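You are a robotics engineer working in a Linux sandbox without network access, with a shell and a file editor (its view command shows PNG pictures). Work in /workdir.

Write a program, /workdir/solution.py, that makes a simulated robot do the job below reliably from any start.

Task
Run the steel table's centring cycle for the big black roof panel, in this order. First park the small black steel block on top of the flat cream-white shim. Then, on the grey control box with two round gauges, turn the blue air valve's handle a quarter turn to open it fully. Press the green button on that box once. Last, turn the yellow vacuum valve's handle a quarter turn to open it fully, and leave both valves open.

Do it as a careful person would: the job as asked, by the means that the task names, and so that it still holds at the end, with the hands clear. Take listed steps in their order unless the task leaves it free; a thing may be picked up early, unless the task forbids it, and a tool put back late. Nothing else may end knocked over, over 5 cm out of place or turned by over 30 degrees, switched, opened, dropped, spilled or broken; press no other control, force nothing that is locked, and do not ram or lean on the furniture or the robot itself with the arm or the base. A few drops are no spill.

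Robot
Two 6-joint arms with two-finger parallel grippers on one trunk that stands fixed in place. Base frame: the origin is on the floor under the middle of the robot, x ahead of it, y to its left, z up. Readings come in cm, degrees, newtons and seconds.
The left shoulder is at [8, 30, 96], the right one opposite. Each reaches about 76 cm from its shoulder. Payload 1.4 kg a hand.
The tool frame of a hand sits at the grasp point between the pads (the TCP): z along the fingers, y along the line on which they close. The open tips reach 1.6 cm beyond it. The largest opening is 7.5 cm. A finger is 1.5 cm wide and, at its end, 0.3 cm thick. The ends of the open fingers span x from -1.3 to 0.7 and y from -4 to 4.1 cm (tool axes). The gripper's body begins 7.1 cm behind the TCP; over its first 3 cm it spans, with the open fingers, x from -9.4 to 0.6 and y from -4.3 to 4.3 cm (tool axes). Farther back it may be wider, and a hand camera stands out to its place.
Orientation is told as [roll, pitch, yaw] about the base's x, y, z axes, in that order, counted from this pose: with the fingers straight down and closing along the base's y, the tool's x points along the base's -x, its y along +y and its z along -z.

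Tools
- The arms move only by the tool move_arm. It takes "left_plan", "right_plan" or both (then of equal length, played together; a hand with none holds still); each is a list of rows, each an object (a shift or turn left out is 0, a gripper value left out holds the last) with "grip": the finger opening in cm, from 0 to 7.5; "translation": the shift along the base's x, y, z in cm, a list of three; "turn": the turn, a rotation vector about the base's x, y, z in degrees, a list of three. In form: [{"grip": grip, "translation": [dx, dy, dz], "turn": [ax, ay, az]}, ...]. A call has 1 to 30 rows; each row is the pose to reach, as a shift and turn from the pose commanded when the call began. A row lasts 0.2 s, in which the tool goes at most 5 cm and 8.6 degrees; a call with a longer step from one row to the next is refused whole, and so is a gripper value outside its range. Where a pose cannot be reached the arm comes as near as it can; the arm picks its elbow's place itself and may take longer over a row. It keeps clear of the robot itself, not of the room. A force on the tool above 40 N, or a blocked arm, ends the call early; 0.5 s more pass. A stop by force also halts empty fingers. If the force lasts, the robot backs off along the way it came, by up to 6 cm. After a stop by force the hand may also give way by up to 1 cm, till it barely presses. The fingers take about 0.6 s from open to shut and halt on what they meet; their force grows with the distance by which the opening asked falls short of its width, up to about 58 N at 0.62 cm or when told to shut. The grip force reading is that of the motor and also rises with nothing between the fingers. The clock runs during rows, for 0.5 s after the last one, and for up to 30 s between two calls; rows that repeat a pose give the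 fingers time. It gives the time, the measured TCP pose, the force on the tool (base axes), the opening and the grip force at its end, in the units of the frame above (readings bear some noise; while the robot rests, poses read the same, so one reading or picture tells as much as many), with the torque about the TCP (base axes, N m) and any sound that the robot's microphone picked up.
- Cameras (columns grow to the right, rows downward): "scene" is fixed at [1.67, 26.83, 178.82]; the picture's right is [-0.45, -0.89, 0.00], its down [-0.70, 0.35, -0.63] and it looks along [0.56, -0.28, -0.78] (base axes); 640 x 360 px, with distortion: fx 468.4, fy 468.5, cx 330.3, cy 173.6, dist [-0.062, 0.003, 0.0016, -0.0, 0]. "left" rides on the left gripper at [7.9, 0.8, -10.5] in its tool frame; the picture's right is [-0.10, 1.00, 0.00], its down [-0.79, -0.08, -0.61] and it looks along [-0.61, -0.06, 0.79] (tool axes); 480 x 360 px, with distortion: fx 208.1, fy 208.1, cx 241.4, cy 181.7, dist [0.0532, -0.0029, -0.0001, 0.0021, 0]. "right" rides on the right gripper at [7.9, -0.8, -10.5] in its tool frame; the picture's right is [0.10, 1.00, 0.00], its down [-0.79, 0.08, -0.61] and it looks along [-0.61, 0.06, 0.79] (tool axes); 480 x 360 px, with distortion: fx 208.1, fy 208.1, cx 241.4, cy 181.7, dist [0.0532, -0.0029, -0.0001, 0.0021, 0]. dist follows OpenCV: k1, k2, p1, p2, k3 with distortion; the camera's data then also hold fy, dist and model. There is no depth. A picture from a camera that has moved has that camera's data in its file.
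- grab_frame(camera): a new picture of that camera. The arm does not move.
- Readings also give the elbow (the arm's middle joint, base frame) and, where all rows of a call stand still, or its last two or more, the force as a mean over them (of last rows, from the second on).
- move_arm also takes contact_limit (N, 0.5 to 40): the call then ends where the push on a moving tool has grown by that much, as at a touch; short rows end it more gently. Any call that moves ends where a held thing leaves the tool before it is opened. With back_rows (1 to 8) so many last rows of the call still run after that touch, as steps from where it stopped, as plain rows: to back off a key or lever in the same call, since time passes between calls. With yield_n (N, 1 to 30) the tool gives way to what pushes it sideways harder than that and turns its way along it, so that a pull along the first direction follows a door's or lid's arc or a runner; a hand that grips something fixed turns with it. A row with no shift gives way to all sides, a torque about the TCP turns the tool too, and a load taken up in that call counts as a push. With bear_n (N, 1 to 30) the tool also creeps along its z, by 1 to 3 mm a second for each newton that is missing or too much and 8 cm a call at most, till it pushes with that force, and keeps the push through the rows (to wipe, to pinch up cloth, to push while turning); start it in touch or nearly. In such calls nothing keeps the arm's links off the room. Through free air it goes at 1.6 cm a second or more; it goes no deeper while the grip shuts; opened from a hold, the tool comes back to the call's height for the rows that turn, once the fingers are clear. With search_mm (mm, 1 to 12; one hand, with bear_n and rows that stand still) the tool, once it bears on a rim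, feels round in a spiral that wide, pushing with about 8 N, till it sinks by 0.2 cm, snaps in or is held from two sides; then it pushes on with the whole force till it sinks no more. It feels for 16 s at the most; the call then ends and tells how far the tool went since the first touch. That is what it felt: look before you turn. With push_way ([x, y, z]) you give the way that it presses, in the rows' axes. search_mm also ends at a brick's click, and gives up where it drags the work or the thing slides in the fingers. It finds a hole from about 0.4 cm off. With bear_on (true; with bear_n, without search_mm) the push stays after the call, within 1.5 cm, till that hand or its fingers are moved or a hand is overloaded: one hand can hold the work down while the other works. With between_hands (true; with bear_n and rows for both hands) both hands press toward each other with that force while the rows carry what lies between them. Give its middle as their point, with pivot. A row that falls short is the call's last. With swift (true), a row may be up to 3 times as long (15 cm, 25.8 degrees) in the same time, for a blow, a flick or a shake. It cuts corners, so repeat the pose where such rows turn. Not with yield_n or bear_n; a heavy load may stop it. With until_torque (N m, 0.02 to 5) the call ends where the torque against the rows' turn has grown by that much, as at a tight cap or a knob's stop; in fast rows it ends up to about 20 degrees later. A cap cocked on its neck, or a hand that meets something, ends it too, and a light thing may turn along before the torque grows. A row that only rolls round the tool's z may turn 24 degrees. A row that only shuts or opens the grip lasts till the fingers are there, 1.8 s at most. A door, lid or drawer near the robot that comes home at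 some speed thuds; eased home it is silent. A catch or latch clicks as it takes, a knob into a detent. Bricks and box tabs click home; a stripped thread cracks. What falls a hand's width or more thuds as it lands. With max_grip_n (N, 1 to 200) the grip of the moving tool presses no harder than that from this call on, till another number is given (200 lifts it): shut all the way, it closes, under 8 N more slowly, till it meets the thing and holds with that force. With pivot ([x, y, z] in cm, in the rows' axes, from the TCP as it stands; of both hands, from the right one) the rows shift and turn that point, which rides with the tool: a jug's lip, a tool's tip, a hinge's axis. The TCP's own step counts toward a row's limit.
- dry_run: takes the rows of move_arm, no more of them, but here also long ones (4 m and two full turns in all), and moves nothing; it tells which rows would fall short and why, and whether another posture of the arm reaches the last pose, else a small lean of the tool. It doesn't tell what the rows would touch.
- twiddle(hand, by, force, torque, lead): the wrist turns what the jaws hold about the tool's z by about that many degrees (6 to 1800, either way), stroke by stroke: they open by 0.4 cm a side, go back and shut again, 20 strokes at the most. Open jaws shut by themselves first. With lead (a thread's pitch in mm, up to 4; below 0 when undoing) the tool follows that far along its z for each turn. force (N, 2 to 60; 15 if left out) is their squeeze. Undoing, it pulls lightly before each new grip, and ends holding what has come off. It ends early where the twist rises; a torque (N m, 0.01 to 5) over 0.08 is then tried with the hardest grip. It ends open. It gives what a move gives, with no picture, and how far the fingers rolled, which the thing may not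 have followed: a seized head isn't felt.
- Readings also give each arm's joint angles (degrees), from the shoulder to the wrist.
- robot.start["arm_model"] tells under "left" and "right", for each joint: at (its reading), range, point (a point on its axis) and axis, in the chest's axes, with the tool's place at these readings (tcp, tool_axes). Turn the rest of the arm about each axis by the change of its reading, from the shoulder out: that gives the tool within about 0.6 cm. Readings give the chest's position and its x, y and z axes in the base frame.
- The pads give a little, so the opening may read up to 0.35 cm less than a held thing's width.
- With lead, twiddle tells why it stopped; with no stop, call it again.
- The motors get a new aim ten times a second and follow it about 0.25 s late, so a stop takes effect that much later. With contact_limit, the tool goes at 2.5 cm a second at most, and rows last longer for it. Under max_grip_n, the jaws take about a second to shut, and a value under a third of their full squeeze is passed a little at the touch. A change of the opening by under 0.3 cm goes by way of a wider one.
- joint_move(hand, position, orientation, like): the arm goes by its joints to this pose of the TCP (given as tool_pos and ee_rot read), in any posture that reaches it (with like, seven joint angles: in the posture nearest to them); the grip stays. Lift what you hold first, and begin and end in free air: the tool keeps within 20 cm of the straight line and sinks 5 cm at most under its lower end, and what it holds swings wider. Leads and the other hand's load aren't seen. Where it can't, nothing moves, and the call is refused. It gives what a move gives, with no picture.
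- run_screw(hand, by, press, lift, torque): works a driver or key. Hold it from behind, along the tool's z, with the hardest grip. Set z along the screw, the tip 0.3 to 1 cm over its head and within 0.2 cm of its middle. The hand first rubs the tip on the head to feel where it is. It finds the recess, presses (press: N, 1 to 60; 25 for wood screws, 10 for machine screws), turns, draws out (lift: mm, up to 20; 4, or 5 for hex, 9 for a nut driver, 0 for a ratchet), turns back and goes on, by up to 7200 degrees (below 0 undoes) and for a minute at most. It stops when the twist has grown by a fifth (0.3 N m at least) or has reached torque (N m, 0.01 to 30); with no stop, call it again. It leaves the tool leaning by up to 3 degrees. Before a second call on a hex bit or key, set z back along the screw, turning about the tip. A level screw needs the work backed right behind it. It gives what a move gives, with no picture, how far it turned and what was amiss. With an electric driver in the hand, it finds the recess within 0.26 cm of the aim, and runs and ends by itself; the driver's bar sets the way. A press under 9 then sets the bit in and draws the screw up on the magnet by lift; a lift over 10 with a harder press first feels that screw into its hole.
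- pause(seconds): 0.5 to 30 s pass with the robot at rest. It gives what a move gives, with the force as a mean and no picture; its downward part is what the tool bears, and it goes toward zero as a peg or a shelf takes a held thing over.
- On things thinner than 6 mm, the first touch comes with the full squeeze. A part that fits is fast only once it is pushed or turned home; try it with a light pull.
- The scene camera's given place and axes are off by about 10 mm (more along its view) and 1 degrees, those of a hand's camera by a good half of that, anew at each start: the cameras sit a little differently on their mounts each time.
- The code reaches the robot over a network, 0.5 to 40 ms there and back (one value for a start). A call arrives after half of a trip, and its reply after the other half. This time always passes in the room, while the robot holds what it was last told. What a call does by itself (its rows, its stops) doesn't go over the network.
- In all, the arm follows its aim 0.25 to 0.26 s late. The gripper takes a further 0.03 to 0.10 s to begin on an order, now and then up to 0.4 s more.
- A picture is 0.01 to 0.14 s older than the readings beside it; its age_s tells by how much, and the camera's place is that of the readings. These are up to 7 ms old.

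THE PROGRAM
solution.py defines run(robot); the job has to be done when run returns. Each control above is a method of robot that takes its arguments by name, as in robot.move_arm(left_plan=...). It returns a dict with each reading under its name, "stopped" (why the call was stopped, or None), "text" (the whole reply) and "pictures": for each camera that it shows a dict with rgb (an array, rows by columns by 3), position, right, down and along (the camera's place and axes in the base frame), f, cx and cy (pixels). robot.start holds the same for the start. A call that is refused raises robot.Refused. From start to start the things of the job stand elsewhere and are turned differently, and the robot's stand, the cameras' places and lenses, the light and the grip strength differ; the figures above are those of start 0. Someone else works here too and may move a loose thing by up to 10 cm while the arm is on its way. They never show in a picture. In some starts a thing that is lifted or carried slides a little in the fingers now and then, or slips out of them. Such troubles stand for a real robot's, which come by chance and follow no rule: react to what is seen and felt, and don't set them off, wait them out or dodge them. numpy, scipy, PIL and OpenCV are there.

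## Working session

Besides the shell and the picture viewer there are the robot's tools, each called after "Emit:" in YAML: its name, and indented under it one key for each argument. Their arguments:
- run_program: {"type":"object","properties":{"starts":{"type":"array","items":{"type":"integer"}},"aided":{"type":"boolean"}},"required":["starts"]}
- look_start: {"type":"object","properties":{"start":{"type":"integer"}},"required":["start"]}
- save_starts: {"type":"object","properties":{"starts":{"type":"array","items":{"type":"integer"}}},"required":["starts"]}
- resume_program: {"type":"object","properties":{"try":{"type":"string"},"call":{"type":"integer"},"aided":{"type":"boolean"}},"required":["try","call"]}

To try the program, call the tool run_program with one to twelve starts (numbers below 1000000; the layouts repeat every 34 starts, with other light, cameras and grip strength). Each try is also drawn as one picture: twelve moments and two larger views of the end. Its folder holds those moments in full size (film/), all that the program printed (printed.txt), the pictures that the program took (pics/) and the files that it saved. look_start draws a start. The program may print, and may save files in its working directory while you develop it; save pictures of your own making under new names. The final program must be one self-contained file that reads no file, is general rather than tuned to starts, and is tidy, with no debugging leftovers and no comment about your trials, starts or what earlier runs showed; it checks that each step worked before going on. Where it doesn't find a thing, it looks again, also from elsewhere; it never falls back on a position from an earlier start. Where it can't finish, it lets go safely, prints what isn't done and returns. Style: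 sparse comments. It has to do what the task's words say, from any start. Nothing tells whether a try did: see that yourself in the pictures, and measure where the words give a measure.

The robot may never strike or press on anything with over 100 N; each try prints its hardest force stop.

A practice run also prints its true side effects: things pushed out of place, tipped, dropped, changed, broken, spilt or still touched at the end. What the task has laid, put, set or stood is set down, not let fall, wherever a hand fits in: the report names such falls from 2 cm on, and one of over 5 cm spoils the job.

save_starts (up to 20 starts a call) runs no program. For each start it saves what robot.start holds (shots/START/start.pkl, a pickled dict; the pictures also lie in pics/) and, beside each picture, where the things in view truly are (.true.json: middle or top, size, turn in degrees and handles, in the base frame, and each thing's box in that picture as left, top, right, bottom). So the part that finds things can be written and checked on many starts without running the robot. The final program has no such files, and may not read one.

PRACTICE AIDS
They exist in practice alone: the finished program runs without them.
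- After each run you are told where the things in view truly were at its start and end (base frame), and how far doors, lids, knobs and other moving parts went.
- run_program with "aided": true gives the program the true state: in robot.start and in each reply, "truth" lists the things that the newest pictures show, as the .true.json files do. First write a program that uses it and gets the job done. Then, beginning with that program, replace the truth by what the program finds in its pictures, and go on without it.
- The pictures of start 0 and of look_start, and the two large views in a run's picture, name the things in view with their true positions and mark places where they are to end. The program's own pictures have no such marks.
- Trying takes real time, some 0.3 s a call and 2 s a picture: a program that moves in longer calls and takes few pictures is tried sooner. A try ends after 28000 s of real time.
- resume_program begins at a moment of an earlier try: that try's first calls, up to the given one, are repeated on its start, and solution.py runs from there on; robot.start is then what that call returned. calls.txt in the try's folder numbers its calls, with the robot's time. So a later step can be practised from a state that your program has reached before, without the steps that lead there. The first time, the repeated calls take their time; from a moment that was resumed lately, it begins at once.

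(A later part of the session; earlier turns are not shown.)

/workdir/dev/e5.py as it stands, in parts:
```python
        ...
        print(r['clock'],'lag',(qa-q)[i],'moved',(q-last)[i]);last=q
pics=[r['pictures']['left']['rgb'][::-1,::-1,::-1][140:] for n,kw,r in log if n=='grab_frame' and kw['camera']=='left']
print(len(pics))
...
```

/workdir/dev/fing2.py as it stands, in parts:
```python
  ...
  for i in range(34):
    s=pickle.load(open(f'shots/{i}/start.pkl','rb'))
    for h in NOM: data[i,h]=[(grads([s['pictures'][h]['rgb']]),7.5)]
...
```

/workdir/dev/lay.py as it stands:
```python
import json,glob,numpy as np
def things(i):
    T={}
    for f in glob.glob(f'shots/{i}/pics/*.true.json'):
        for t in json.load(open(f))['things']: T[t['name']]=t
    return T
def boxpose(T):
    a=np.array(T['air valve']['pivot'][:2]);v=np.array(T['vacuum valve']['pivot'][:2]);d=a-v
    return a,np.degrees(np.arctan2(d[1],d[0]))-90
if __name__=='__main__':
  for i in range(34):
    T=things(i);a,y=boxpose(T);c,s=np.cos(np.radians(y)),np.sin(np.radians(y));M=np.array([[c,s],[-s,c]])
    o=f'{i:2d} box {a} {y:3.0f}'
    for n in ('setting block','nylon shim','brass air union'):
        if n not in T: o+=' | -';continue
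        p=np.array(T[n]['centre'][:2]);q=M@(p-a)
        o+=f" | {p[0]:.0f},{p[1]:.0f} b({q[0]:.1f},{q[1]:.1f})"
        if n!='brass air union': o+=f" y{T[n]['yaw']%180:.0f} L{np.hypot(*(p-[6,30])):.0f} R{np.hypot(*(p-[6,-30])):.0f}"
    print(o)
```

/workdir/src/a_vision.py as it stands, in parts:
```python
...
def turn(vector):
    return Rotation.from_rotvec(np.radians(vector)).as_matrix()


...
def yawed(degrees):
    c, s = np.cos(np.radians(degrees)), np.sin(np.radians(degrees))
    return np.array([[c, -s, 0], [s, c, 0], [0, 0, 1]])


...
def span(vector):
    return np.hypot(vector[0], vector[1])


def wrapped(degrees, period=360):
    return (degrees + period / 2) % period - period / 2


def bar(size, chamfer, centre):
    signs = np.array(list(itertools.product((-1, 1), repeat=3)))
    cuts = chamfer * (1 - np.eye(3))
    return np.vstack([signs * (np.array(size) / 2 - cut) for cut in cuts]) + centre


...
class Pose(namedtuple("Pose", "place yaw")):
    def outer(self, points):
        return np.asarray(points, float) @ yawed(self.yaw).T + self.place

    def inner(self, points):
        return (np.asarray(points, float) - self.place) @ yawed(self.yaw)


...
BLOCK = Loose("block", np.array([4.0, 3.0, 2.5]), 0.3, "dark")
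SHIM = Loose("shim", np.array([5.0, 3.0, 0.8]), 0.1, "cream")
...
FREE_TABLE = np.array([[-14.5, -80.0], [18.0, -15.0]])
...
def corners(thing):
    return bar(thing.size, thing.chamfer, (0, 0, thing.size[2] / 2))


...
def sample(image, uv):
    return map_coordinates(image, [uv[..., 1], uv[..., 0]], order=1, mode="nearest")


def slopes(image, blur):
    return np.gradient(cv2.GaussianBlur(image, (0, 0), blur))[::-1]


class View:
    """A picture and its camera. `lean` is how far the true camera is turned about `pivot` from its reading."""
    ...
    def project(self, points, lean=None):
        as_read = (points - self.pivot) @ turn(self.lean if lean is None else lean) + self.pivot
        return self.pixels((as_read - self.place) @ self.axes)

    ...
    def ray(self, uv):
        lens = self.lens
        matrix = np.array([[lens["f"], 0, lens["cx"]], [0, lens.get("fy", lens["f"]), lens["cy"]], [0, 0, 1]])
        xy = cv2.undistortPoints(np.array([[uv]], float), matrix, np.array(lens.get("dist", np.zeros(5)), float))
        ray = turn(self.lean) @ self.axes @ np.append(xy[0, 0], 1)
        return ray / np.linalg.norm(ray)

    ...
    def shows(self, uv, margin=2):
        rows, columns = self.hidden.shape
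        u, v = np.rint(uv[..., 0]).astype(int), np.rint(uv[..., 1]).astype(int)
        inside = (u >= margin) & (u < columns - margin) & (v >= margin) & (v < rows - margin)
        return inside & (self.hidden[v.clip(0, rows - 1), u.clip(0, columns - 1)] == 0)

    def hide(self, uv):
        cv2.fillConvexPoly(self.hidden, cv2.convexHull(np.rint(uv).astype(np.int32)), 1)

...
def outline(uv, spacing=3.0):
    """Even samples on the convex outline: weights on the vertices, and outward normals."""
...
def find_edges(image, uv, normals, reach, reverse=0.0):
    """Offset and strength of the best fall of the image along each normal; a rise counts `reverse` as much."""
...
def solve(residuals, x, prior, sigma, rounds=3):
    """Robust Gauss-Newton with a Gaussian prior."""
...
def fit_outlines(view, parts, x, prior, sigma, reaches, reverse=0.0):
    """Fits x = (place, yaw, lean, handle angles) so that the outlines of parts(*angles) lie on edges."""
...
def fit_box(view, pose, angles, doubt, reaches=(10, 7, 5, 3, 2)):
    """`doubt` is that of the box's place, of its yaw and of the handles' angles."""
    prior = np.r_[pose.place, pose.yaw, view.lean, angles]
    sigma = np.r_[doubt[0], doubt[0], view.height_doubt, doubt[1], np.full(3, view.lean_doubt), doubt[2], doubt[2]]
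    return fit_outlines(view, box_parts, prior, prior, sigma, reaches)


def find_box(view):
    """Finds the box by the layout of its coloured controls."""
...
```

```bash
cd /workdir; cat > src/b_loose.py <<'E'


def candidates(view, thing, box, near=None, radius=14.0, most=6):
    """Places on the free table that stand out as the thing would."""
    cell = 0.3
    x, y = np.meshgrid(*(np.arange(low - 6, high + 6, cell) for low, high in FREE_TABLE.T))
    points = box.outer(np.stack([x, y, np.full_like(x, 0.6 * thing.size[2])], -1))
    uv = view.project(points)
    shown = view.shows(uv, 0).astype(np.float32)
    plan = sample(view.channels[thing.channel], uv).astype(np.float32) * shown
    fine, broad = (cv2.GaussianBlur(plan, (0, 0), s / cell) / (cv2.GaussianBlur(shown, (0, 0), s / cell) + 1e-6)
                   for s in (0.9, 2.6))
    contrast = (fine - broad) * shown
    inside = (x > FREE_TABLE[0, 0] - 1) & (x < FREE_TABLE[1, 0]) & (y > FREE_TABLE[0, 1]) & (y < FREE_TABLE[1, 1] - 1)
    if near is not None:
        inside &= np.linalg.norm((points - near)[..., :2], axis=-1) < radius
    contrast = contrast * inside
    peaks = (contrast == maximum_filter(contrast, 11)) & (contrast > 1.5)
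    return points[peaks][np.argsort(-contrast[peaks])[:most]]


def slide_outline(view, thing, point, table, gradient):
    """The pose near a point at which the thing's outline best meets edges of the picture."""
    point = np.array([point[0], point[1], table])
    distance = np.linalg.norm(point - view.eye)
    shifts = np.arange(-2.0, 2.01, 0.16) * view.lens["f"] / distance
    shifts = np.stack(np.meshgrid(shifts, shifts), -1).reshape(-1, 2)
    best = (-np.inf, None)
    for yaw, nearer in itertools.product(range(0, 180, 12), (-0.07, 0, 0.07)):
        pose = Pose(point + nearer * (view.eye - point), yaw)
        uv = view.project(pose.outer(corners(thing)))
        weights, normals = outline(uv)
        at = weights @ uv + shifts[:, None]
        gx, gy = (sample(g, at) for g in gradient)
        fall = -(gx * normals[:, 0] + gy * normals[:, 1])
        across = np.abs(gx * normals[:, 1] - gy * normals[:, 0])
        match = np.clip(np.maximum(fall, -0.5 * fall) - across, 0, None)
        score = (match / (match + 3) * view.shows(at)).mean(1) - 0.2 * abs(nearer)
        if score.max() > best[0]:
            place = view.eye + view.ray(view.project(pose.place) + shifts[score.argmax()]) * distance * (1 - nearer)
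            best = (score.max(), Pose(place, yaw))
    return best


def looks(view, thing, pose, lean):
    """How far what lies inside the outline has the thing's shade and colour, from 0 to 1."""
    uv = view.project(pose.outer(corners(thing)), lean)
    rim = outline(uv)[0] @ uv
    middle = rim.mean(0)
    inside = np.vstack([middle + share * (rim - middle) for share in (0.25, 0.5, 0.72)])
    around = middle + 1.5 * (rim - middle)
    contrast, yellow, light = view.channels[thing.channel], view.tints["yellow"], view.channels["light"]
    if thing is BLOCK:
        darker = np.percentile(sample(contrast, inside), 75) - np.median(sample(contrast, around))
        marks = [darker / 18, (0.2 - np.percentile(np.abs(sample(yellow, inside)), 80)) / 0.08]
    else:
        paler = np.percentile(sample(contrast, inside), 40) - np.median(sample(contrast, around))
        spread = np.subtract(*np.percentile(sample(light, inside), [75, 25]))
        marks = [paler / 10, (30 - spread) / 12, (np.median(sample(view.grey, inside)) - 90) / 50]
    return np.prod(np.clip(marks, 0, 1))


def fit_loose(view, thing, pose, table, reaches=(3, 2, 1.5)):
    prior = np.r_[pose.place[:2], table, pose.yaw, view.lean]
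    sigma = np.r_[3, 3, view.height_doubt, 20, np.full(3, view.lean_doubt)]
    start = np.r_[pose.place, pose.yaw, view.lean]
    fit = fit_outlines(view, lambda: [(corners(thing), thing.channel)], start, prior, sigma, reaches, reverse=0.5)
    return fit._replace(support=fit.support[0] * looks(view, thing, fit.pose, fit.lean))


def find_loose(view, thing, box, near=None):
    """Sightings of a thing on the table, the best first."""
    table = box.place[2]
    gradient = slopes(view.channels[thing.channel], 0.8)
    guesses = [slide_outline(view, thing, point, table, gradient) for point in candidates(view, thing, box, near)]
    guesses.sort(key=lambda guess: -guess[0])
    fits = [fit_loose(view, thing, pose, table) for _, pose in guesses[:3]]
    return sorted(fits, key=lambda fit: -fit.support)
E
cat > dev/load.py <<'E'
import glob,os
def load(pattern='/workdir/src/[a-z]_*.py'):
    code=''.join(open(f).read() for f in sorted(glob.glob(pattern)))
    open('/tmp/sol.py','w').write(code)
    import sys;sys.path.insert(0,'/tmp')
load()
from sol import *
import pickle,time,sys
np.set_printoptions(precision=2,suppress=True,linewidth=200,legacy='1.25')
def crop(v,thing,fits,centre=None,half=None,out=240,text=''):
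    uv=v.project(fits[0].pose.outer(corners(thing)),fits[0].lean) if centre is None else centre
    c=uv.mean(0);half=half or max(20,np.ptp(uv,axis=0).max())
    k=out/2/half;M=np.array([[k,0,out/2-k*c[0]],[0,k,out/2-k*c[1]]])
    im=cv2.warpAffine((255*(v.lens['rgb'][...,::-1]/255.)**.6).astype(np.uint8),M,(out,out),flags=cv2.INTER_CUBIC)
    for f in fits:
        u=v.project(f.pose.outer(corners(thing)),f.lean);u=outline(u)[0]@u
        for p in u@M[:,:2].T+M[:,2]: cv2.circle(im,(int(p[0]*8),int(p[1]*8)),8,(0,0,255),-1,shift=3)
    cv2.putText(im,text,(2,12),0,.42,(0,255,255))
    return im
def sheet(ims,cols=8,out='/workdir/v/a.png'):
    ims=list(ims)
    while len(ims)%cols: ims.append(ims[0]*0)
    cv2.imwrite(out,np.vstack([np.hstack(ims[k:k+cols]) for k in range(0,len(ims),cols)]))
E
cat > dev/t_scene.py <<'E'
import sys;sys.path[:0]=['dev']
from load import *
from lay import *
ims=[]
for i in range(34):
    s=pickle.load(open(f'shots/{i}/start.pkl','rb'));v=View(s['pictures']['scene']);T=things(i);a,y=boxpose(T);tb=Pose(np.r_[a,90],y)
    f=find_box(v);v.lean=f.lean;v.lean_doubt=.2;t=time.time();o=f'{i}'
    for th,n in ((BLOCK,'setting block'),(SHIM,'nylon shim')):
        fs=find_loose(v,th,f.pose)
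        e=[f.pose.inner(g.pose.place)-tb.inner(np.r_[T[n]['centre'][:2],90]) for g in fs]
        o+=f" | {e[0]} {wrapped(fs[0].pose.yaw-T[n]['yaw'],180):.0f} "+' '.join(f"{g.support:.2f}{'*'*int(span(d)<2)}" for g,d in zip(fs,e))
        if th is BLOCK: ims.append(crop(v,th,fs[:1],text=str(i),out=200))
    print(o,round(time.time()-t,1))
sheet(ims,9)
E
python3 dev/t_scene.py
```

```text
0 | [ 0.94 -0.79 -1.44] -1 0.92* 0.86 0.55 | [ 1.84 -1.1  -2.59] 1 0.98 0.50 0.32 3.6
1 | [-0.33  0.43 -0.76] -3 0.68* 0.63 0.56 | [-0.1   0.14 -0.14] -0 1.00* 0.11 0.03 3.9
2 | [16.46 16.29 -1.74] -17 0.70 0.64* 0.49 | [ 0.04 -0.16  0.3 ] -1 0.99* 0.00 0.00 4.0
3 | [ 0.21 -0.2  -0.41] -2 0.82* 0.70 0.40 | [-2.27 -2.44 -2.98] 1 0.97 0.57 0.31 3.9
4 | [-0.43 -0.1  -0.63] 4 0.79* 0.73 0.61 | [-0.55 -0.24 -1.1 ] 0 0.99* 0.06 0.00 4.4
5 | [ 0.15 -2.75 -1.93] -2 0.94 0.69 0.62 | [-6.95 15.72  0.03] -5 0.29 0.00 0.00 3.6
6 | [ -5.8  -11.17  -0.22] -21 0.69 0.61 0.59 | [-0.39 -0.31 -0.31] 3 0.99* 0.50 0.37 4.2
7 | [-0.49  0.08 -1.16] -1 0.77* 0.69 0.66 | [-0.29  0.03 -0.43] 0 0.99* 0.00 0.00 3.9
8 | [ 0.28  1.07 -1.26] -1 0.96* 0.67 0.67 | [ 0.18  0.66 -0.52] -0 0.99* 0.57 0.46 3.7
9 | [14.54 21.55  0.47] 21 0.50 0.49 0.41 | [-0.02 -0.11  0.13] 1 1.00* 0.00 0.00 4.5
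10 | [ 0.52  1.7  -1.67] -1 0.86* 0.65 0.51 | [ 0.45  2.13 -1.16] -2 0.97 0.55 0.36 3.7
11 | [ 1.11 -1.67 -2.16] 4 0.87* 0.78 0.63 | [18.55 16.63  0.95] -59 0.42 0.20 0.00 3.8
12 | [ -6.24 -10.29  -0.31] 21 0.54 0.47 0.39 | [ 0.3  -0.26  0.74] 2 1.00* 0.00 0.00 4.3
13 | [0.51 0.92 1.21] -70 0.78* 0.52 0.46* | [-0.6  -3.91 -3.07] -0 0.80 0.63 0.00 3.9
14 | [-0.62 -0.26 -1.43] -1 0.84* 0.64 0.27 | [-0.27 -0.17 -0.61] -0 1.00* 0.39 0.00 4.2
15 | [ 0.86 -1.16 -1.39] 1 0.91* 0.80 0.48 | [ -2.94 -41.56  -0.4 ] -45 0.60 0.59 0.00 3.7
16 | [ 0.01  0.07 -0.1 ] -4 0.89* 0.77 0.55 | [13.38 12.39 -0.03] 24 0.60 0.58 0.00 3.7
17 | [-0.08 -0.95 -0.72] -2 0.95* 0.60 0.00 | [-0.41 -1.97 -2.25] -0 0.95 0.57 0.33 4.1
18 | [-0.75 -0.98 -1.54] 1 0.93* 0.72 0.00 | [-1.1  -0.8  -1.86] 0 0.99* 0.63 0.45 4.0
19 | [-1.07 -0.25 -1.74] -0 0.90* 0.53 0.53 | [-0.41  0.1  -0.69] -0 1.00* 0.49 0.39 3.9
20 | [-0.78 -0.69 -1.31] -1 0.82* 0.54 0.54 | [-0.57 -0.32 -0.69] 0 1.00* 0.07 0.00 4.0
21 | [-1.05 -0.61 -1.07] 2 0.98* 0.60 0.55 | [-1.56 -0.41 -1.32] 1 0.96* 0.03 0.00 3.7
22 | [-1.01 -2.28 -1.92] 5 0.97 0.84 0.64 | [-1.24 -3.97 -3.15] -1 0.95 0.03 0.00 3.2
23 | [ 0.24 -1.52 -1.03] -2 0.96* 0.62 0.00 | [ 0.34 -3.67 -3.19] 1 0.78 0.43 0.39 3.5
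24 | [20.63 23.49  0.72] -35 0.39 0.38 0.23 | [-0.09  0.08 -0.2 ] -0 1.00* 0.00 0.00 4.3
25 | [ 0.01 -1.54 -1.51] -0 0.95* 0.70 0.64 | [-0.07 -0.95 -1.26] -3 0.86* 0.38 0.00 3.6
26 | [-0.26 -1.15 -0.7 ] 6 0.91* 0.53 0.00 | [-1.1  -2.96 -2.98] 1 0.94 0.58 0.55 4.0
27 | [-14.25 -13.94   0.17] -81 0.69 0.58 0.52 | [-0.2  -0.06 -0.04] -0 0.99* 0.00 0.00 3.9
28 | [ 0.11 -0.4  -0.28] -3 0.90* 0.89* 0.67 | [-0.52 -0.67 -1.42] -0 1.00* 0.60 0.00 3.8
29 | [ 0.07  1.06 -1.57] 2 0.97* 0.61 0.55 | [ 0.13  0.54 -0.54] 1 0.99* 0.58 0.43 4.0
30 | [-0.37 -0.48 -0.89] 1 0.94* 0.47 0.03 | [-1.26 -1.07 -1.89] 1 0.91* 0.70 0.00 3.5
31 | [ 0.3  -2.44 -1.69] 1 0.90 0.69 0.61 | [ 0.85 -3.97 -2.6 ] -2 0.90 0.37 0.25 3.8
32 | [-1.02 -0.55 -1.59] -12 0.74* 0.73 0.49 | [-1.21 -0.4  -2.22] 0 0.99* 0.45 0.39 3.9
33 | [ 0.01 -0.71 -0.71] 5 0.84* 0.48 0.32 | [-0.47 -2.84 -2.46] -0 0.96 0.07 0.06 3.7
```

View /workdir/v/a.png

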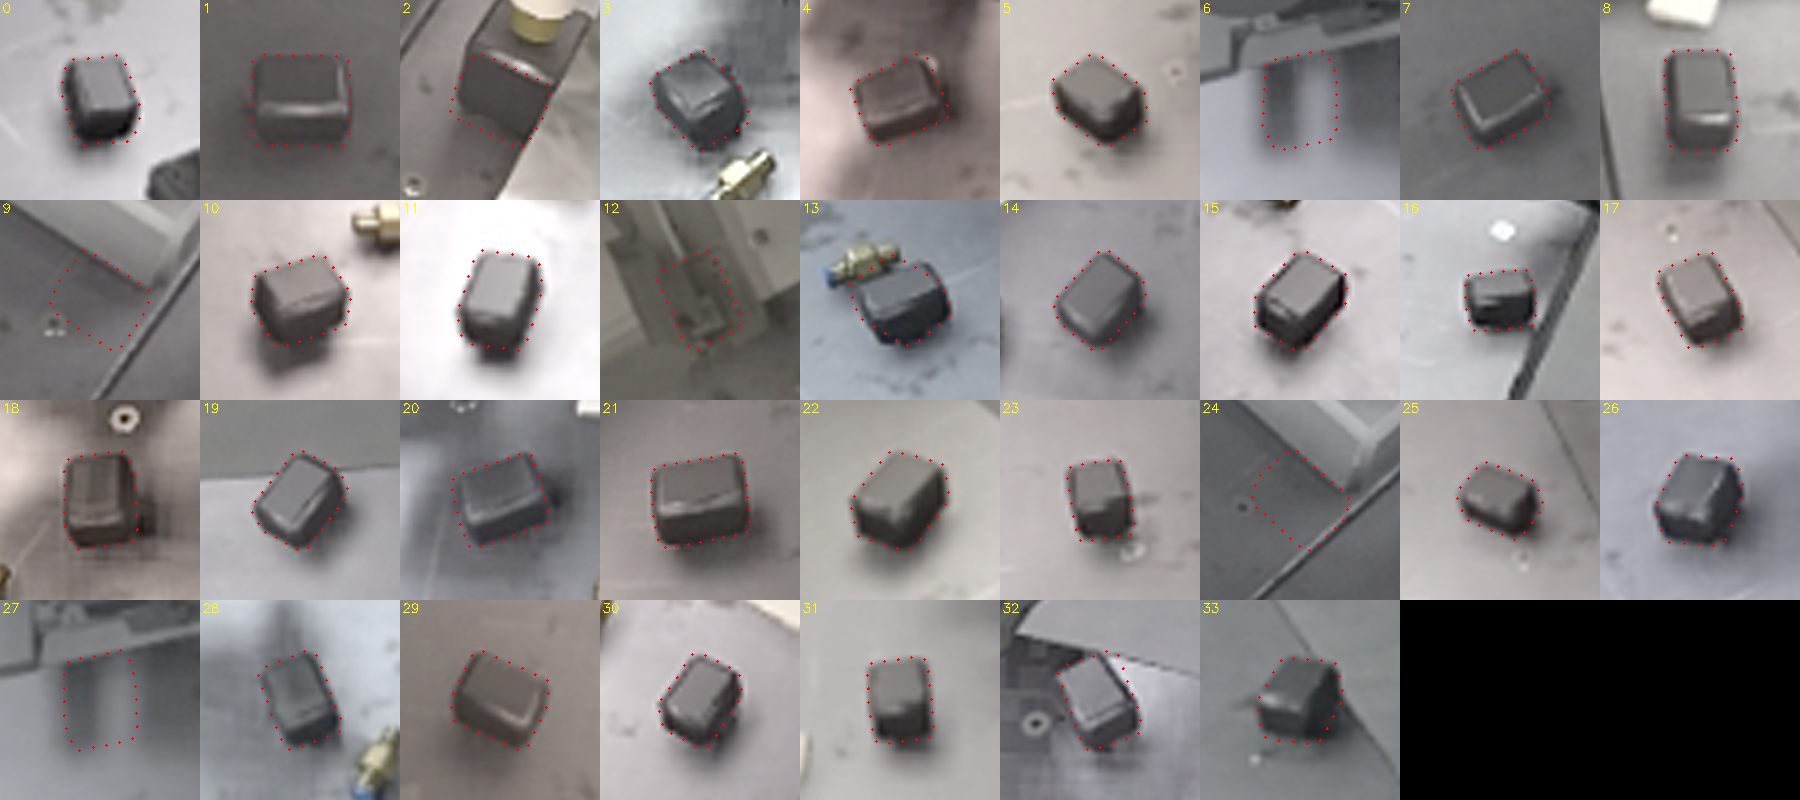

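```bash
cd /workdir; cat > src/c_camera.py <<'E'


# The hand: points in the tool frame, a finger's y counted from its pad

FINGERS_DOWN = np.diag([-1.0, 1.0, -1.0])
WIDE_OPEN = 7.5
TIP = np.array([0.35, 0.0, 1.45])
FRONT_EDGE = np.array([-1.3, 0.0, 1.2])
FINGER = np.array([(0.7, 0.3, 1.45), (-1.3, 0.3, 1.2), (0.8, 0.65, -1.3), (-2.7, 0.5, -1.0), (0.8, 1.5, -3.3),
                   (-4.6, 0.6, -3.3), (0.8, 2.3, -5.0), (0.8, 2.3, -7.0), (-3.0, 2.3, -7.0), (-8.0, 0.5, -7.0)])
FINGER_EDGES = [((0.79, 0.15, 1.2), (0.79, 0.62, -1.34), 6), ((0.79, 0.62, -1.34), (0.79, 1.89, -4.4), 8),
                ((-2.63, 0.03, -1.01), (-4.54, 0.14, -3.3), 8), ((0.79, -0.12, 0.0), (0.79, 0.24, -5.0), 6),
                ((0.79, 0.08, 1.2), (0.79, 0.18, 1.2), 3)]


def hand_axes(heading, tilt):
    return yawed(heading) @ turn([0, -tilt, 0]) @ FINGERS_DOWN


def both_fingers(points, opening):
    return [(points + [0, opening / 2, 0]) * [1, side, 1] for side in (1, -1)]


class HandCamera:
    """A hand's camera, whose true place on the hand is measured from the open fingers in its pictures."""

    def __init__(self, picture, tcp, axes):
        view = View(picture)
        self.place, self.axes = axes.T @ (view.place - tcp), axes.T @ view.axes
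        self.error = np.zeros(6)
        self.fingers = [view.channels["light"]]

    def pixels(self, view, points, error):
        return view.pixels((points - self.place - error[:3]) @ (turn(error[3:]) @ self.axes))

    def calibrate(self, view):
        self.fingers.append(view.channels["light"])
        image = np.mean(self.fingers, axis=0)
        line = np.vstack([np.linspace(a, b, 2 * n + 1)[1::2] for a, b, n in FINGER_EDGES])
        ahead = line + 0.01 * np.vstack([np.tile(np.subtract(b, a), (n, 1)) for a, b, n in FINGER_EDGES])
        points, ahead = (np.vstack(both_fingers(p, WIDE_OPEN)) for p in (line, ahead))
        none = np.zeros(6)
        along = self.pixels(view, ahead, none) - self.pixels(view, points, none)
        normals = along[:, ::-1] * [1, -1] / np.linalg.norm(along, axis=1, keepdims=True)
        error = self.error
        if len(self.fingers) <= 4:
            steps = np.arange(-2.2, 2.21, 0.1)
            shifts = np.stack(np.meshgrid(steps, steps[7:-7], steps), -1).reshape(-1, 3)
            uv = self.pixels(view, points - shifts[:, None], none)
            gx, gy = (sample(g, uv) for g in slopes(image, 0.5))
            score = np.minimum(np.abs(gx * normals[:, 0] + gy * normals[:, 1]), 3.6).mean(1)
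            error = np.r_[shifts[score.argmax()], 0, 0, 0]
        for reach in (4, 3, 2, 2):
            uv = self.pixels(view, points, error)
            offsets, strength = find_edges(image, uv, normals, reach, reverse=1.0)
            edges, trust = uv + offsets[:, None] * normals, np.clip(strength / 2.5, 0, 1) * 4 / reach
            error = solve(lambda e: ((self.pixels(view, points, e) - edges) * normals).sum(1) * trust,
                          error, none, np.r_[0.6, 0.4, 0.6, 0.4, 0.4, 0.4])
        self.error = error

    def view(self, picture, opening):
        view = View(picture)
        if opening > WIDE_OPEN - 0.1:
            self.calibrate(view)
        view.tool = view.axes @ self.axes.T
        view.pivot = view.place - view.tool @ self.place
        view.place = view.place + view.tool @ self.error[:3]
        view.axes = view.tool @ turn(self.error[3:]) @ self.axes
        for finger in both_fingers(np.vstack([FINGER + [0, 0.1, 0], FINGER * [1, 0, 1] - [0, 0.15, 0]]), opening):
            view.hide(self.pixels(view, finger, self.error))
        view.hide(self.pixels(view, bar((10, 9, 1), 0, (-4.2, 0, -7)), self.error))
        return view
E
cat > dev/t_hand.py <<'E'
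import sys;sys.path[:0]=['dev']
from load import *
from lay import *
def rd(r,h): return np.array(r[h+'_tool_pos']),Rotation.from_euler('xyz',r[h+'_ee_rot'],degrees=True).as_matrix()@FINGERS_DOWN
ims={BLOCK.name:[],SHIM.name:[]}
for i in (0,3,9):
    log=pickle.load(open(f'runs/006_start{i}/log.pkl','rb'));T=things(i);a,y=boxpose(T);tb=Pose(np.r_[a,90.7],y)
    s=log[0][1];h='right';cam=HandCamera(s['pictures'][h],*rd(s,h));lean=None
    for tag,r in log[1:]:
        if 'left_tool_pos' in r: last=r
        if h in r['pictures'] and tag[0]=='R':
            t=time.time();v=cam.view(r['pictures'][h],last[h+'_opening']);v.height_doubt=.5
            if lean is None:
                v.lean_doubt=3
                best=max((fit_box(v,tb,(0,0),(1.5,.5,1),(8,6,4,3,2)) for v.lean in [np.array(l) for l in itertools.product((0,),(-3,0,3),(-3,0,3))]),key=lambda f:f.support.mean())
                lean=best.lean;print('box',best,cam.error)
            v.lean=lean;v.lean_doubt=1.5
            th,n=(BLOCK,'setting block') if int(tag[1:])<8 else (SHIM,'nylon shim')
            fs=find_loose(v,th,tb,near=np.array(T[n]['centre']))
            if not fs: print(tag,'none');continue
            print(i,tag,fs[0].pose.place-np.r_[T[n]['centre'][:2],90],f"{wrapped(fs[0].pose.yaw-T[n]['yaw'],180):.0f}",fs[0].lean,[round(g.support,2) for g in fs],round(time.time()-t,1))
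            ims[th.name].append(crop(v,th,fs[:1],text=f'{i} {tag}'))
    print(cam.error)
sheet(ims['block']+ims['shim'])
E
python3 dev/t_hand.py
```

```text
box Sighting(pose=Pose(place=array([60.63, 23.72, 90.33]), yaw=0.06690365245656062), lean=array([-0.79,  3.47,  0.68]), angles=array([-0.67, -0.62]), support=array([0.96, 0.98, 0.9 , 0.94, 0.89, 0.59, 0.  , 0.78, 0.74])) [ 1.19 -0.06 -0.39  0.26  0.16  0.17]
0 R0 [1.33 0.17 0.18] 1 [-0.96  1.8   0.66] [0.86, 0.34, 0.1] 8.4
0 R1 [0.9  0.06 0.26] 3 [-0.1   2.41  0.71] [0.74, 0.48, 0.03] 5.3
0 R2 [-1.75  0.16 -0.37] 35 [1.31 3.87 0.72] [0.45, 0.43, 0.07] 5.4
0 R3 [-1.69  0.13 -0.15] 34 [0.97 4.35 0.72] [0.63, 0.55, 0.29] 3.5
0 R4 [-2.26 -0.48  0.37] 22 [-1.03  6.36  0.68] [0.55, 0.54, 0.44] 3.3
0 R5 [ 0.75  0.21 -0.23] 1 [-1.13  3.78  0.64] [0.9, 0.61, 0.4] 3.4
0 R6 [ 7.8  11.62  1.75] -60 [-3.72  5.26  0.58] [0.63, 0.49, 0.05] 3.3
0 R7 [-1.08 -0.42  0.87] 10 [-1.77  3.54  0.64] [0.68, 0.2, 0.0] 2.9
0 R8 [2.93 1.07 0.53] 1 [-3.25 -3.52  0.61] [0.95, 0.47, 0.01] 3.0
0 R9 [0.74 0.8  0.61] 0 [-2.46  1.32  0.62] [0.96, 0.0, 0.0] 3.1
0 R10 [0.6  0.93 0.7 ] 0 [-1.94  1.09  0.63] [0.68, 0.0, 0.0] 3.5
0 R11 [1.14 1.16 0.83] -2 [-2.79  0.94  0.54] [0.0, 0.0, 0.0] 3.7
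0 R12 [ 1.58  1.54 -0.49] 1 [-4.12 -0.55  0.57] [0.92, 0.43, 0.0] 2.8
0 R13 [0.74 0.91 0.8 ] 0 [-2.02  0.71  0.62] [0.61, 0.26, 0.0] 2.7
0 R14 [2.11 1.11 0.01] -3 [-3.9   0.11  0.54] [0.83, 0.16, 0.0] 2.5
[ 1.19 -0.1  -0.4  -0.04  0.22  0.16]
box Sighting(pose=Pose(place=array([60.41, 23.73, 90.19]), yaw=-0.03844333770466521), lean=array([-1.87,  2.08,  0.79]), angles=array([-0.89, -0.74]), support=array([0.97, 0.96, 0.28, 0.99, 0.82, 0.  , 0.  , 0.11, 0.79])) [-0.03 -0.34 -0.01  0.25  0.34 -0.29]
3 R0 [-1.62 -0.37 -0.04] 7 [-3.54 -0.02  0.83] [0.55, 0.18, 0.05] 7.6
3 R1 [ 0.66  0.21 -0.04] -1 [-1.69  2.69  0.84] [0.83, 0.36, 0.28] 4.4
3 R2 [-1.77 -0.5   2.19] -83 [-0.95  2.79  0.84] [0.52, 0.2, 0.0] 4.4
3 R3 [5.08 0.46 1.64] 2 [-1.8   3.99  0.84] [0.55, 0.53, 0.2] 3.3
3 R4 [-3.2  -0.34  0.93] 14 [-1.5   2.7   0.83] [0.49, 0.14, 0.0] 3.3
3 R5 [-1.17 -0.79  0.69] 2 [-3.18  3.33  0.81] [0.7, 0.05, 0.0] 2.6
3 R6 [-3.11  1.14  3.19] -86 [-2.5   4.25  0.86] [0.64, 0.26, 0.17] 2.5
3 R7 [-1.2  -0.64 -0.6 ] 15 [-3.41  0.66  0.77] [0.56, 0.28, 0.08] 2.9
3 R8 [0.03 0.83 0.43] -1 [-1.33  1.58  0.78] [1.0, 0.52, 0.0] 2.6
3 R9 [0.09 0.91 0.31] -1 [-1.38  1.55  0.78] [0.98, 0.43, 0.0] 2.8
3 R10 [0.24 0.91 0.27] -1 [-1.48  1.69  0.78] [0.96, 0.0, 0.0] 3.0
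3 R11 [0.44 0.92 0.38] -1 [-1.81  1.67  0.78] [0.95, 0.08, 0.0] 3.1
3 R12 [-0.07  0.59  0.26] -0 [-1.37  1.38  0.78] [0.95, 0.32, 0.0] 2.6
3 R13 [ 0.57  0.71 -0.37] -1 [-1.98  3.42  0.81] [0.97, 0.47, 0.42] 3.3
3 R14 [0.27 0.62 0.13] -1 [-0.95  2.02  0.79] [0.98, 0.48, 0.47] 2.7
[-0.01 -0.23  0.08  0.47  0.15  0.06]
box Sighting(pose=Pose(place=array([60.53, 23.47, 89.95]), yaw=0.016500130014471134), lean=array([-0.8 ,  0.9 ,  2.55]), angles=array([-0.7 , -0.37]), support=array([0.99, 0.98, 0.91, 0.95, 0.85, 0.15, 0.09, 0.66, 0.73])) [ 0.82 -0.04 -0.11 -0.06 -0.11  0.2 ]
9 R0 [ 1.38 -0.32 -0.16] 27 [-2.01 -1.69  2.52] [0.67, 0.39, 0.29] 7.4
9 R1 [-0.56 -0.1   0.21] 17 [-2.18  1.37  2.56] [0.58, 0.29, 0.0] 5.3
9 R2 [ 4.04  0.4  -0.41] 19 [-0.79 -0.28  2.47] [0.49, 0.48, 0.35] 5.4
9 R3 [6.86 1.73 1.78] -76 [-0.08  2.34  2.49] [0.56, 0.54, 0.0] 3.5
9 R4 [19.13 -6.74  1.12] -29 [-1.18  0.81  2.47] [0.63, 0.45, 0.33] 3.1
9 R5 [-2.29 -1.88  0.85] 85 [-0.57  3.79  2.54] [0.53, 0.49, 0.36] 4.1
9 R6 [ 1.29  0.27 -0.34] -0 [-1.11  1.1   2.53] [0.87, 0.59, 0.59] 3.3
9 R7 [-1.   -0.27  0.61] 22 [-0.18  0.76  2.54] [0.56, 0.35, 0.02] 3.3
9 R8 [0.91 0.71 0.03] 1 [-1.39 -1.26  2.55] [0.93, 0.31, 0.0] 4.0
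9 R9 [ 0.73  0.65 -0.08] 1 [-1.78 -0.91  2.54] [0.96, 0.0, 0.0] 4.3
9 R10 [-3.96 -4.85  1.12] 86 [-0.45  1.11  2.57] [0.31, 0.0, 0.0] 3.9
9 R11 [ 3.13 -8.6   0.71] 51 [-1.03 -1.26  2.53] [0.39, 0.0, 0.0] 4.0
9 R12 [ 0.58  0.68 -0.45] 1 [-1.41 -0.98  2.55] [0.94, 0.34, 0.0] 3.8
9 R13 [ 1.35  0.46 -0.17] -1 [-1.19 -0.    2.56] [0.94, 0.38, 0.0] 3.3
9 R14 [0.94 0.44 0.21] 1 [-1.36 -1.24  2.55] [0.91, 0.45, 0.0] 3.6
[ 0.85 -0.09 -0.12 -0.46 -0.17  0.28]
```

View /workdir/v/a.png

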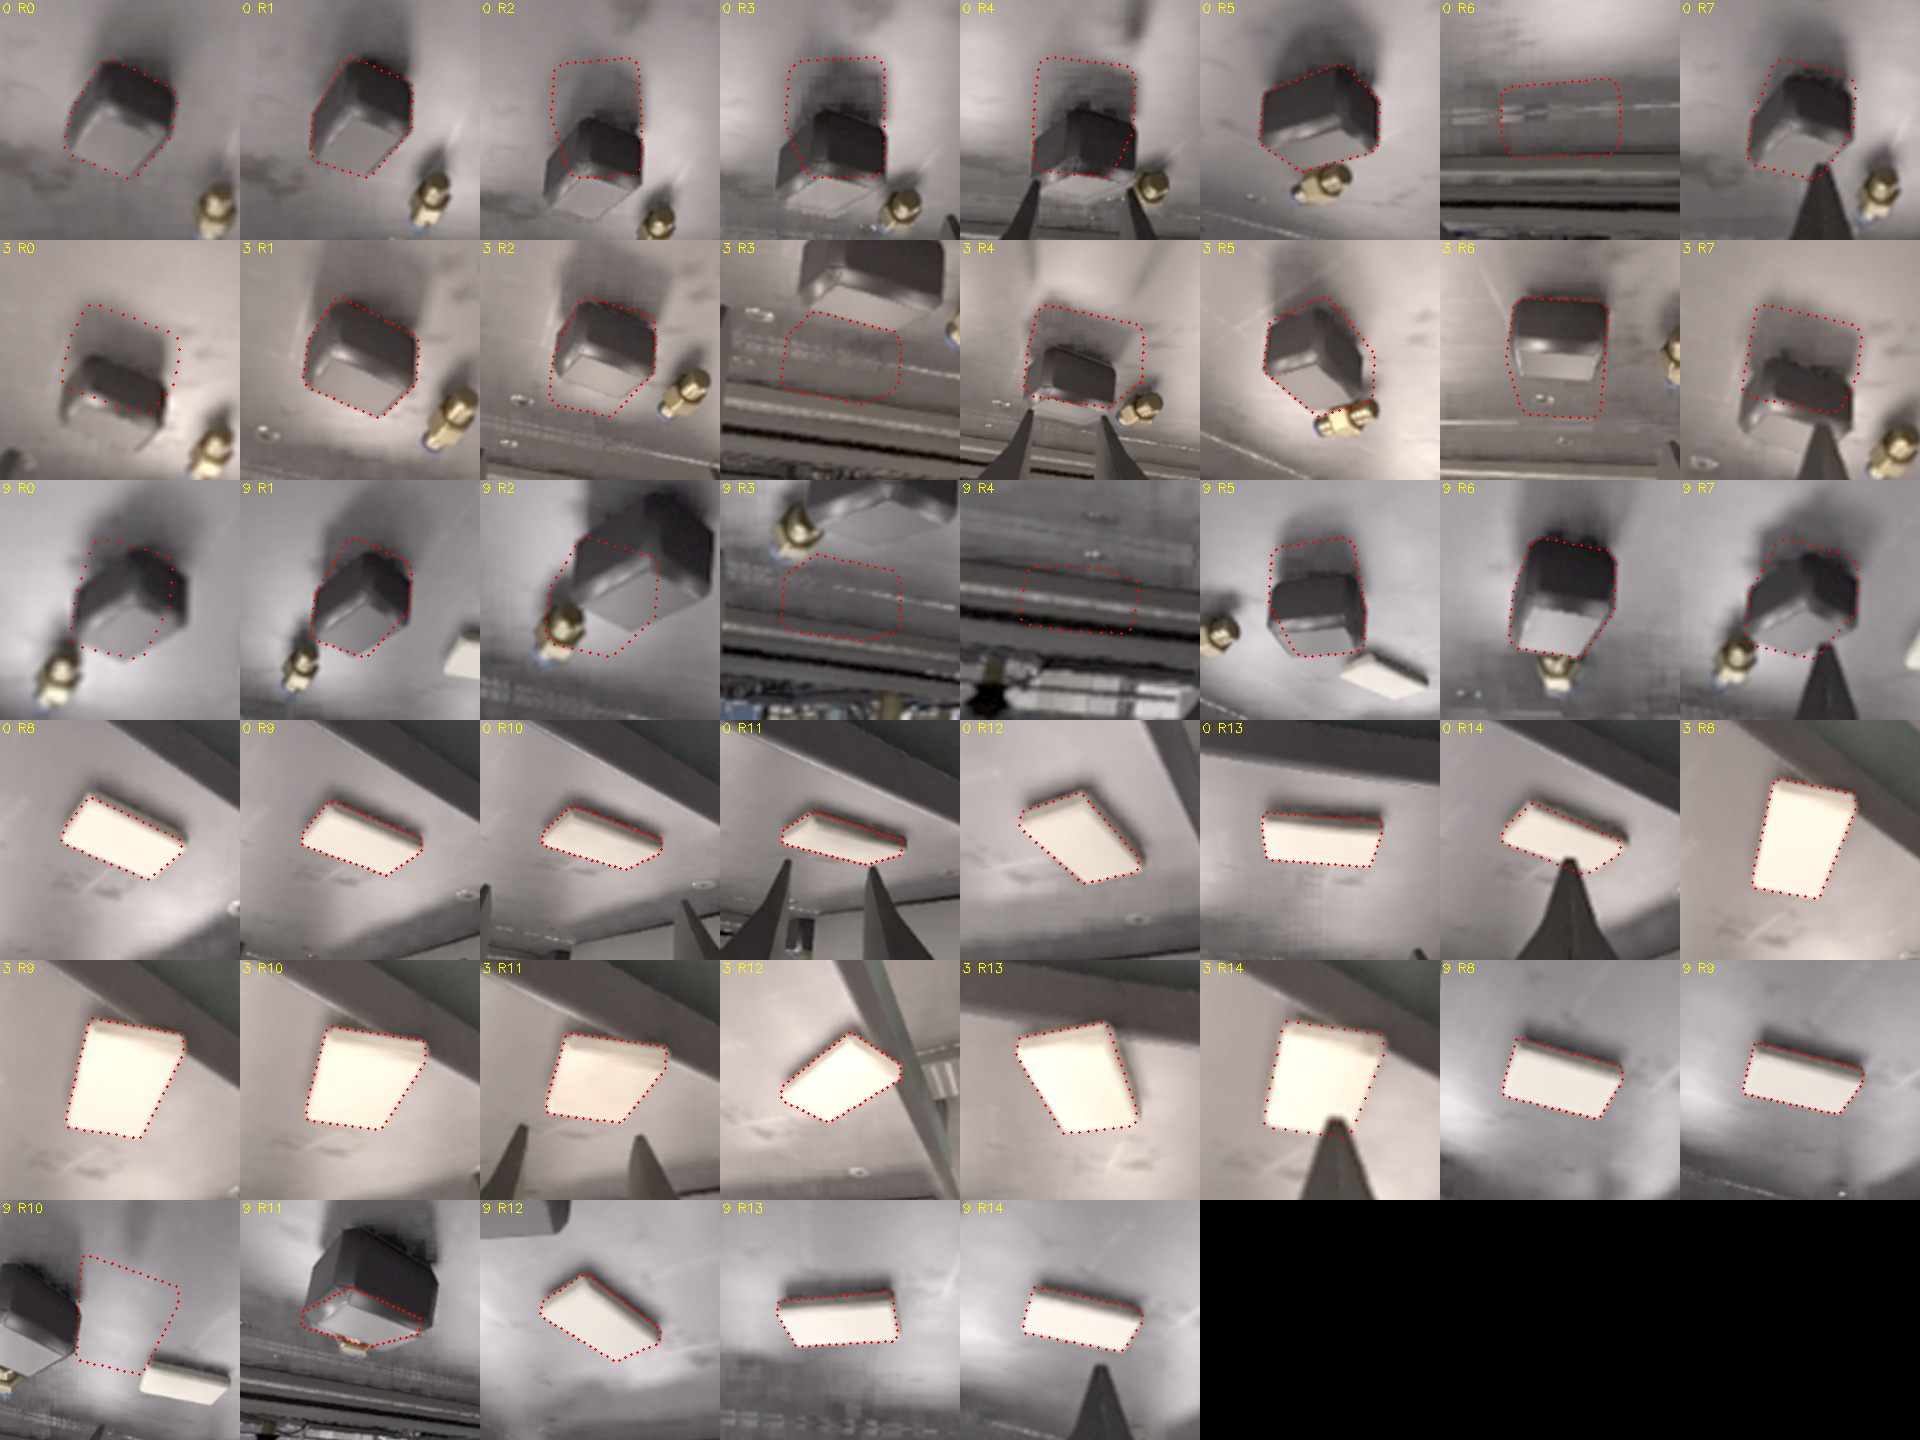

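```bash
cd /workdir; cat > /tmp/t.py <<'E'
import sys;sys.path[:0]=['dev']
from load import *
from lay import *
ims=[]
for i,tags in ((0,('R3','R5','R6')),(3,('R3','R4','R6')),(9,('R3','R5','R11'))):
    log=pickle.load(open(f'runs/006_start{i}/log.pkl','rb'))
    for tag,r in log[1:]:
        if tag in tags and 'right' in r['pictures']:
            b=[t for t in r['truth'] if t['name']=='setting block'][0]['box']
            v=View(r['pictures']['right'])
            ims.append(crop(v,BLOCK,[],centre=np.array(b,float).reshape(2,2),half=42,out=560,text=f'{i} {tag}'))
sheet(ims,3)
E
python3 /tmp/t.py
```

```text
Traceback (most recent call last):
  File "/tmp/t.py", line 9, in <module>
    b=[t for t in r['truth'] if t['name']=='setting block'][0]['box']
      ~~~~~~~~~~~~~~~~~~~~~~~~~~~~~~~~~~~~~~~~~~~~~~~~~~~~~~~~^^^^^^^
KeyError: 'box'
```

View /workdir/v/a.png

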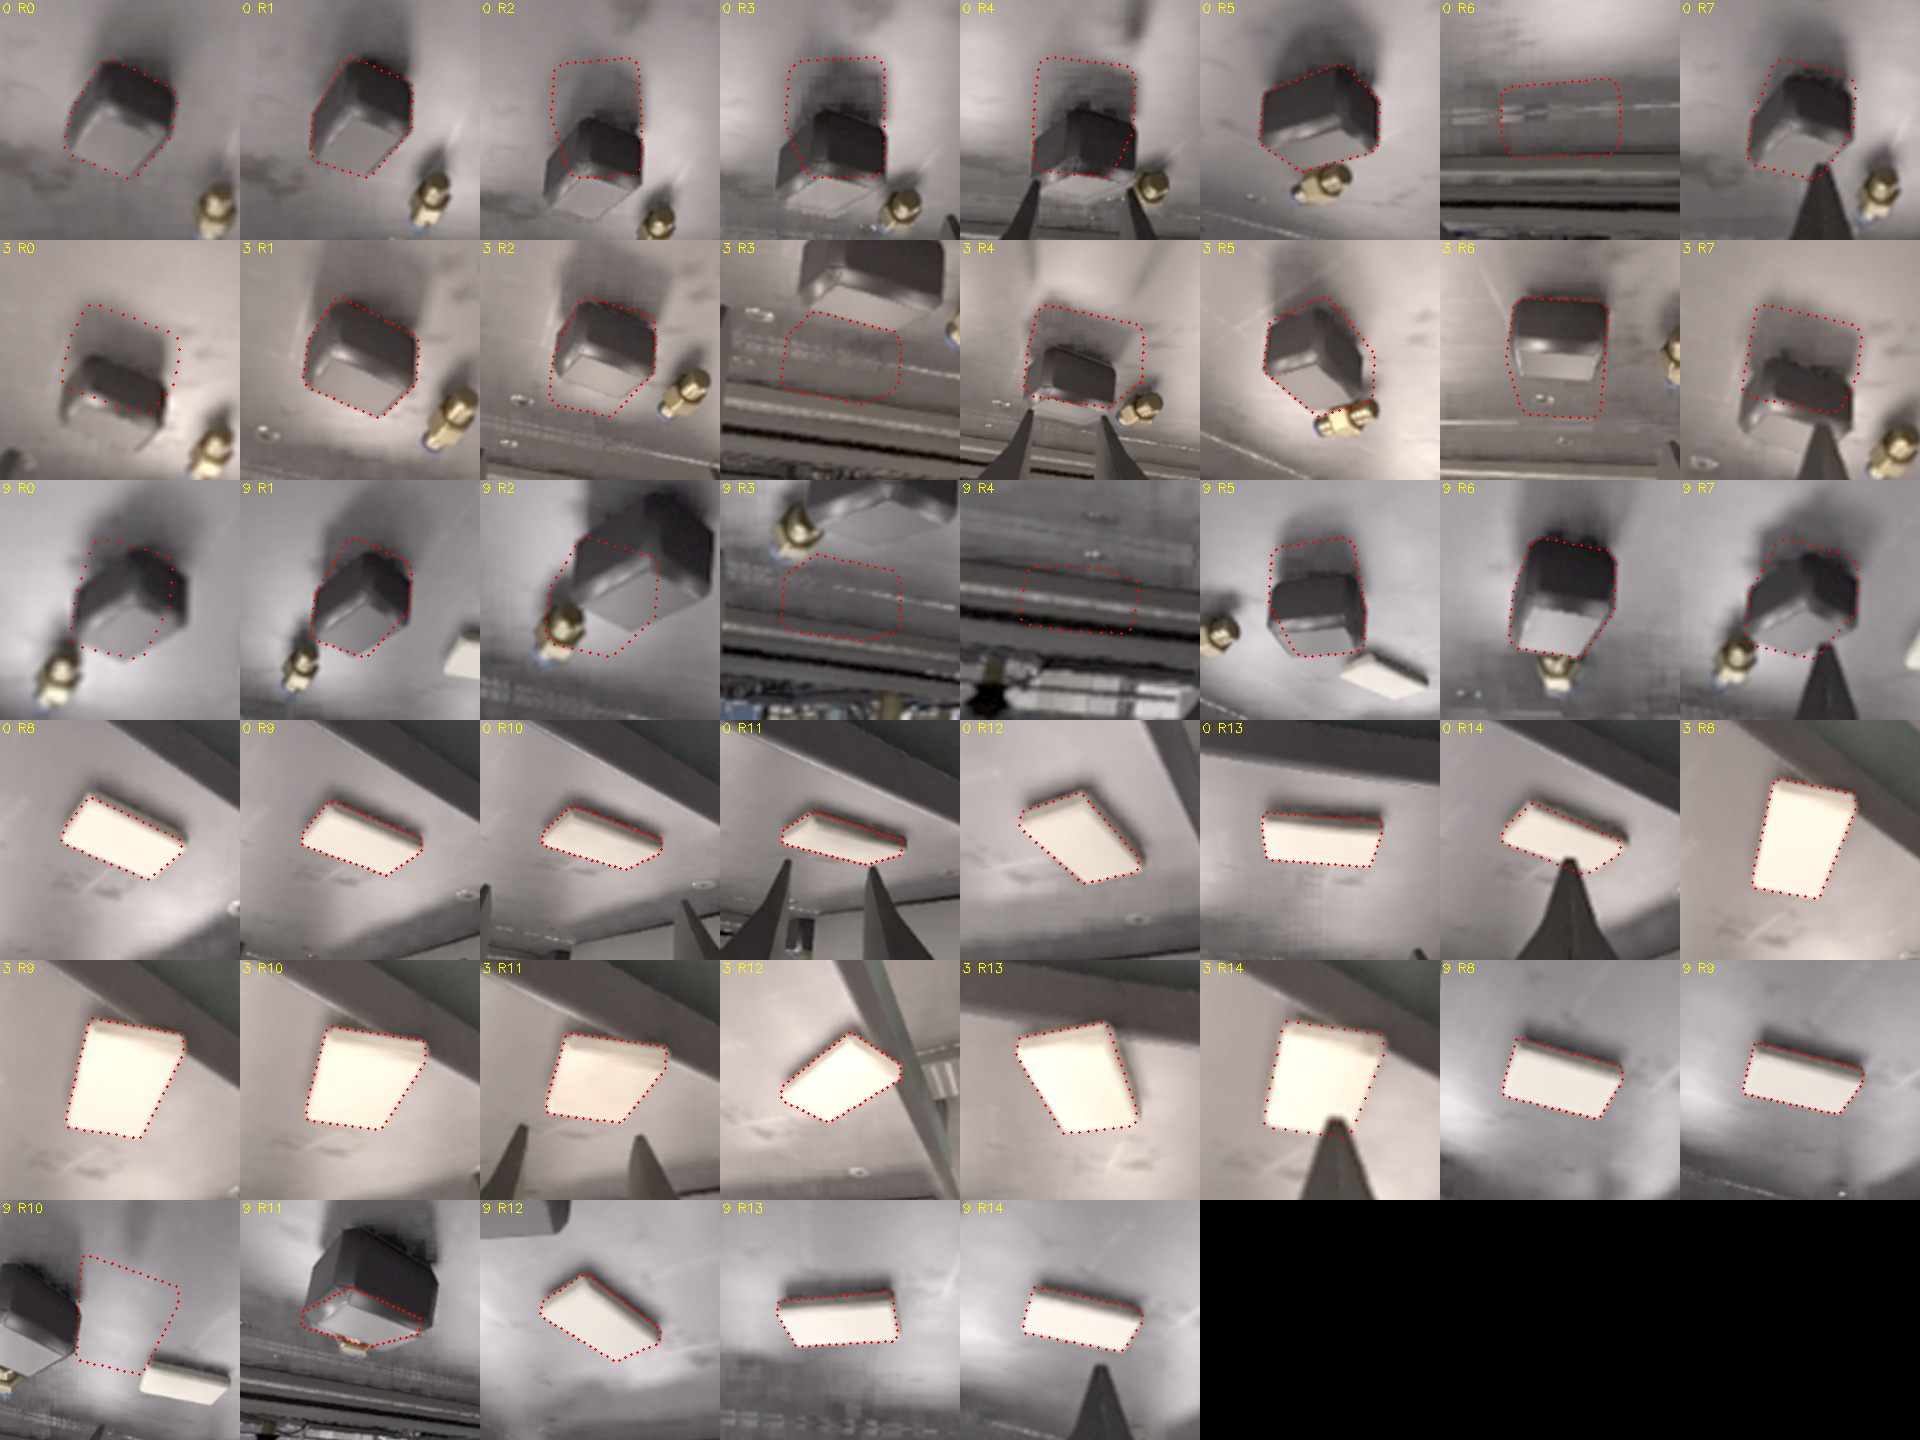

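```bash
cd /workdir; cat > /tmp/t.py <<'E'
import sys;sys.path[:0]=['dev']
from load import *
from lay import *
ims=[]
for i,tags in ((0,('R3','R5','R6')),(3,('R3','R4','R6')),(9,('R3','R5','R6'))):
    log=pickle.load(open(f'runs/006_start{i}/log.pkl','rb'));T=things(i)
    for tag,r in log[1:]:
        if tag in tags and 'right' in r['pictures']:
            v=View(r['pictures']['right']);v.lean=np.array([0,2.,0])
            ims.append(crop(v,BLOCK,[],centre=v.project(np.array([T['setting block']['centre']])),half=45,out=450,text=f'{i} {tag}'))
sheet(ims,3)
E
python3 /tmp/t.py
```

```text
(no output)
```

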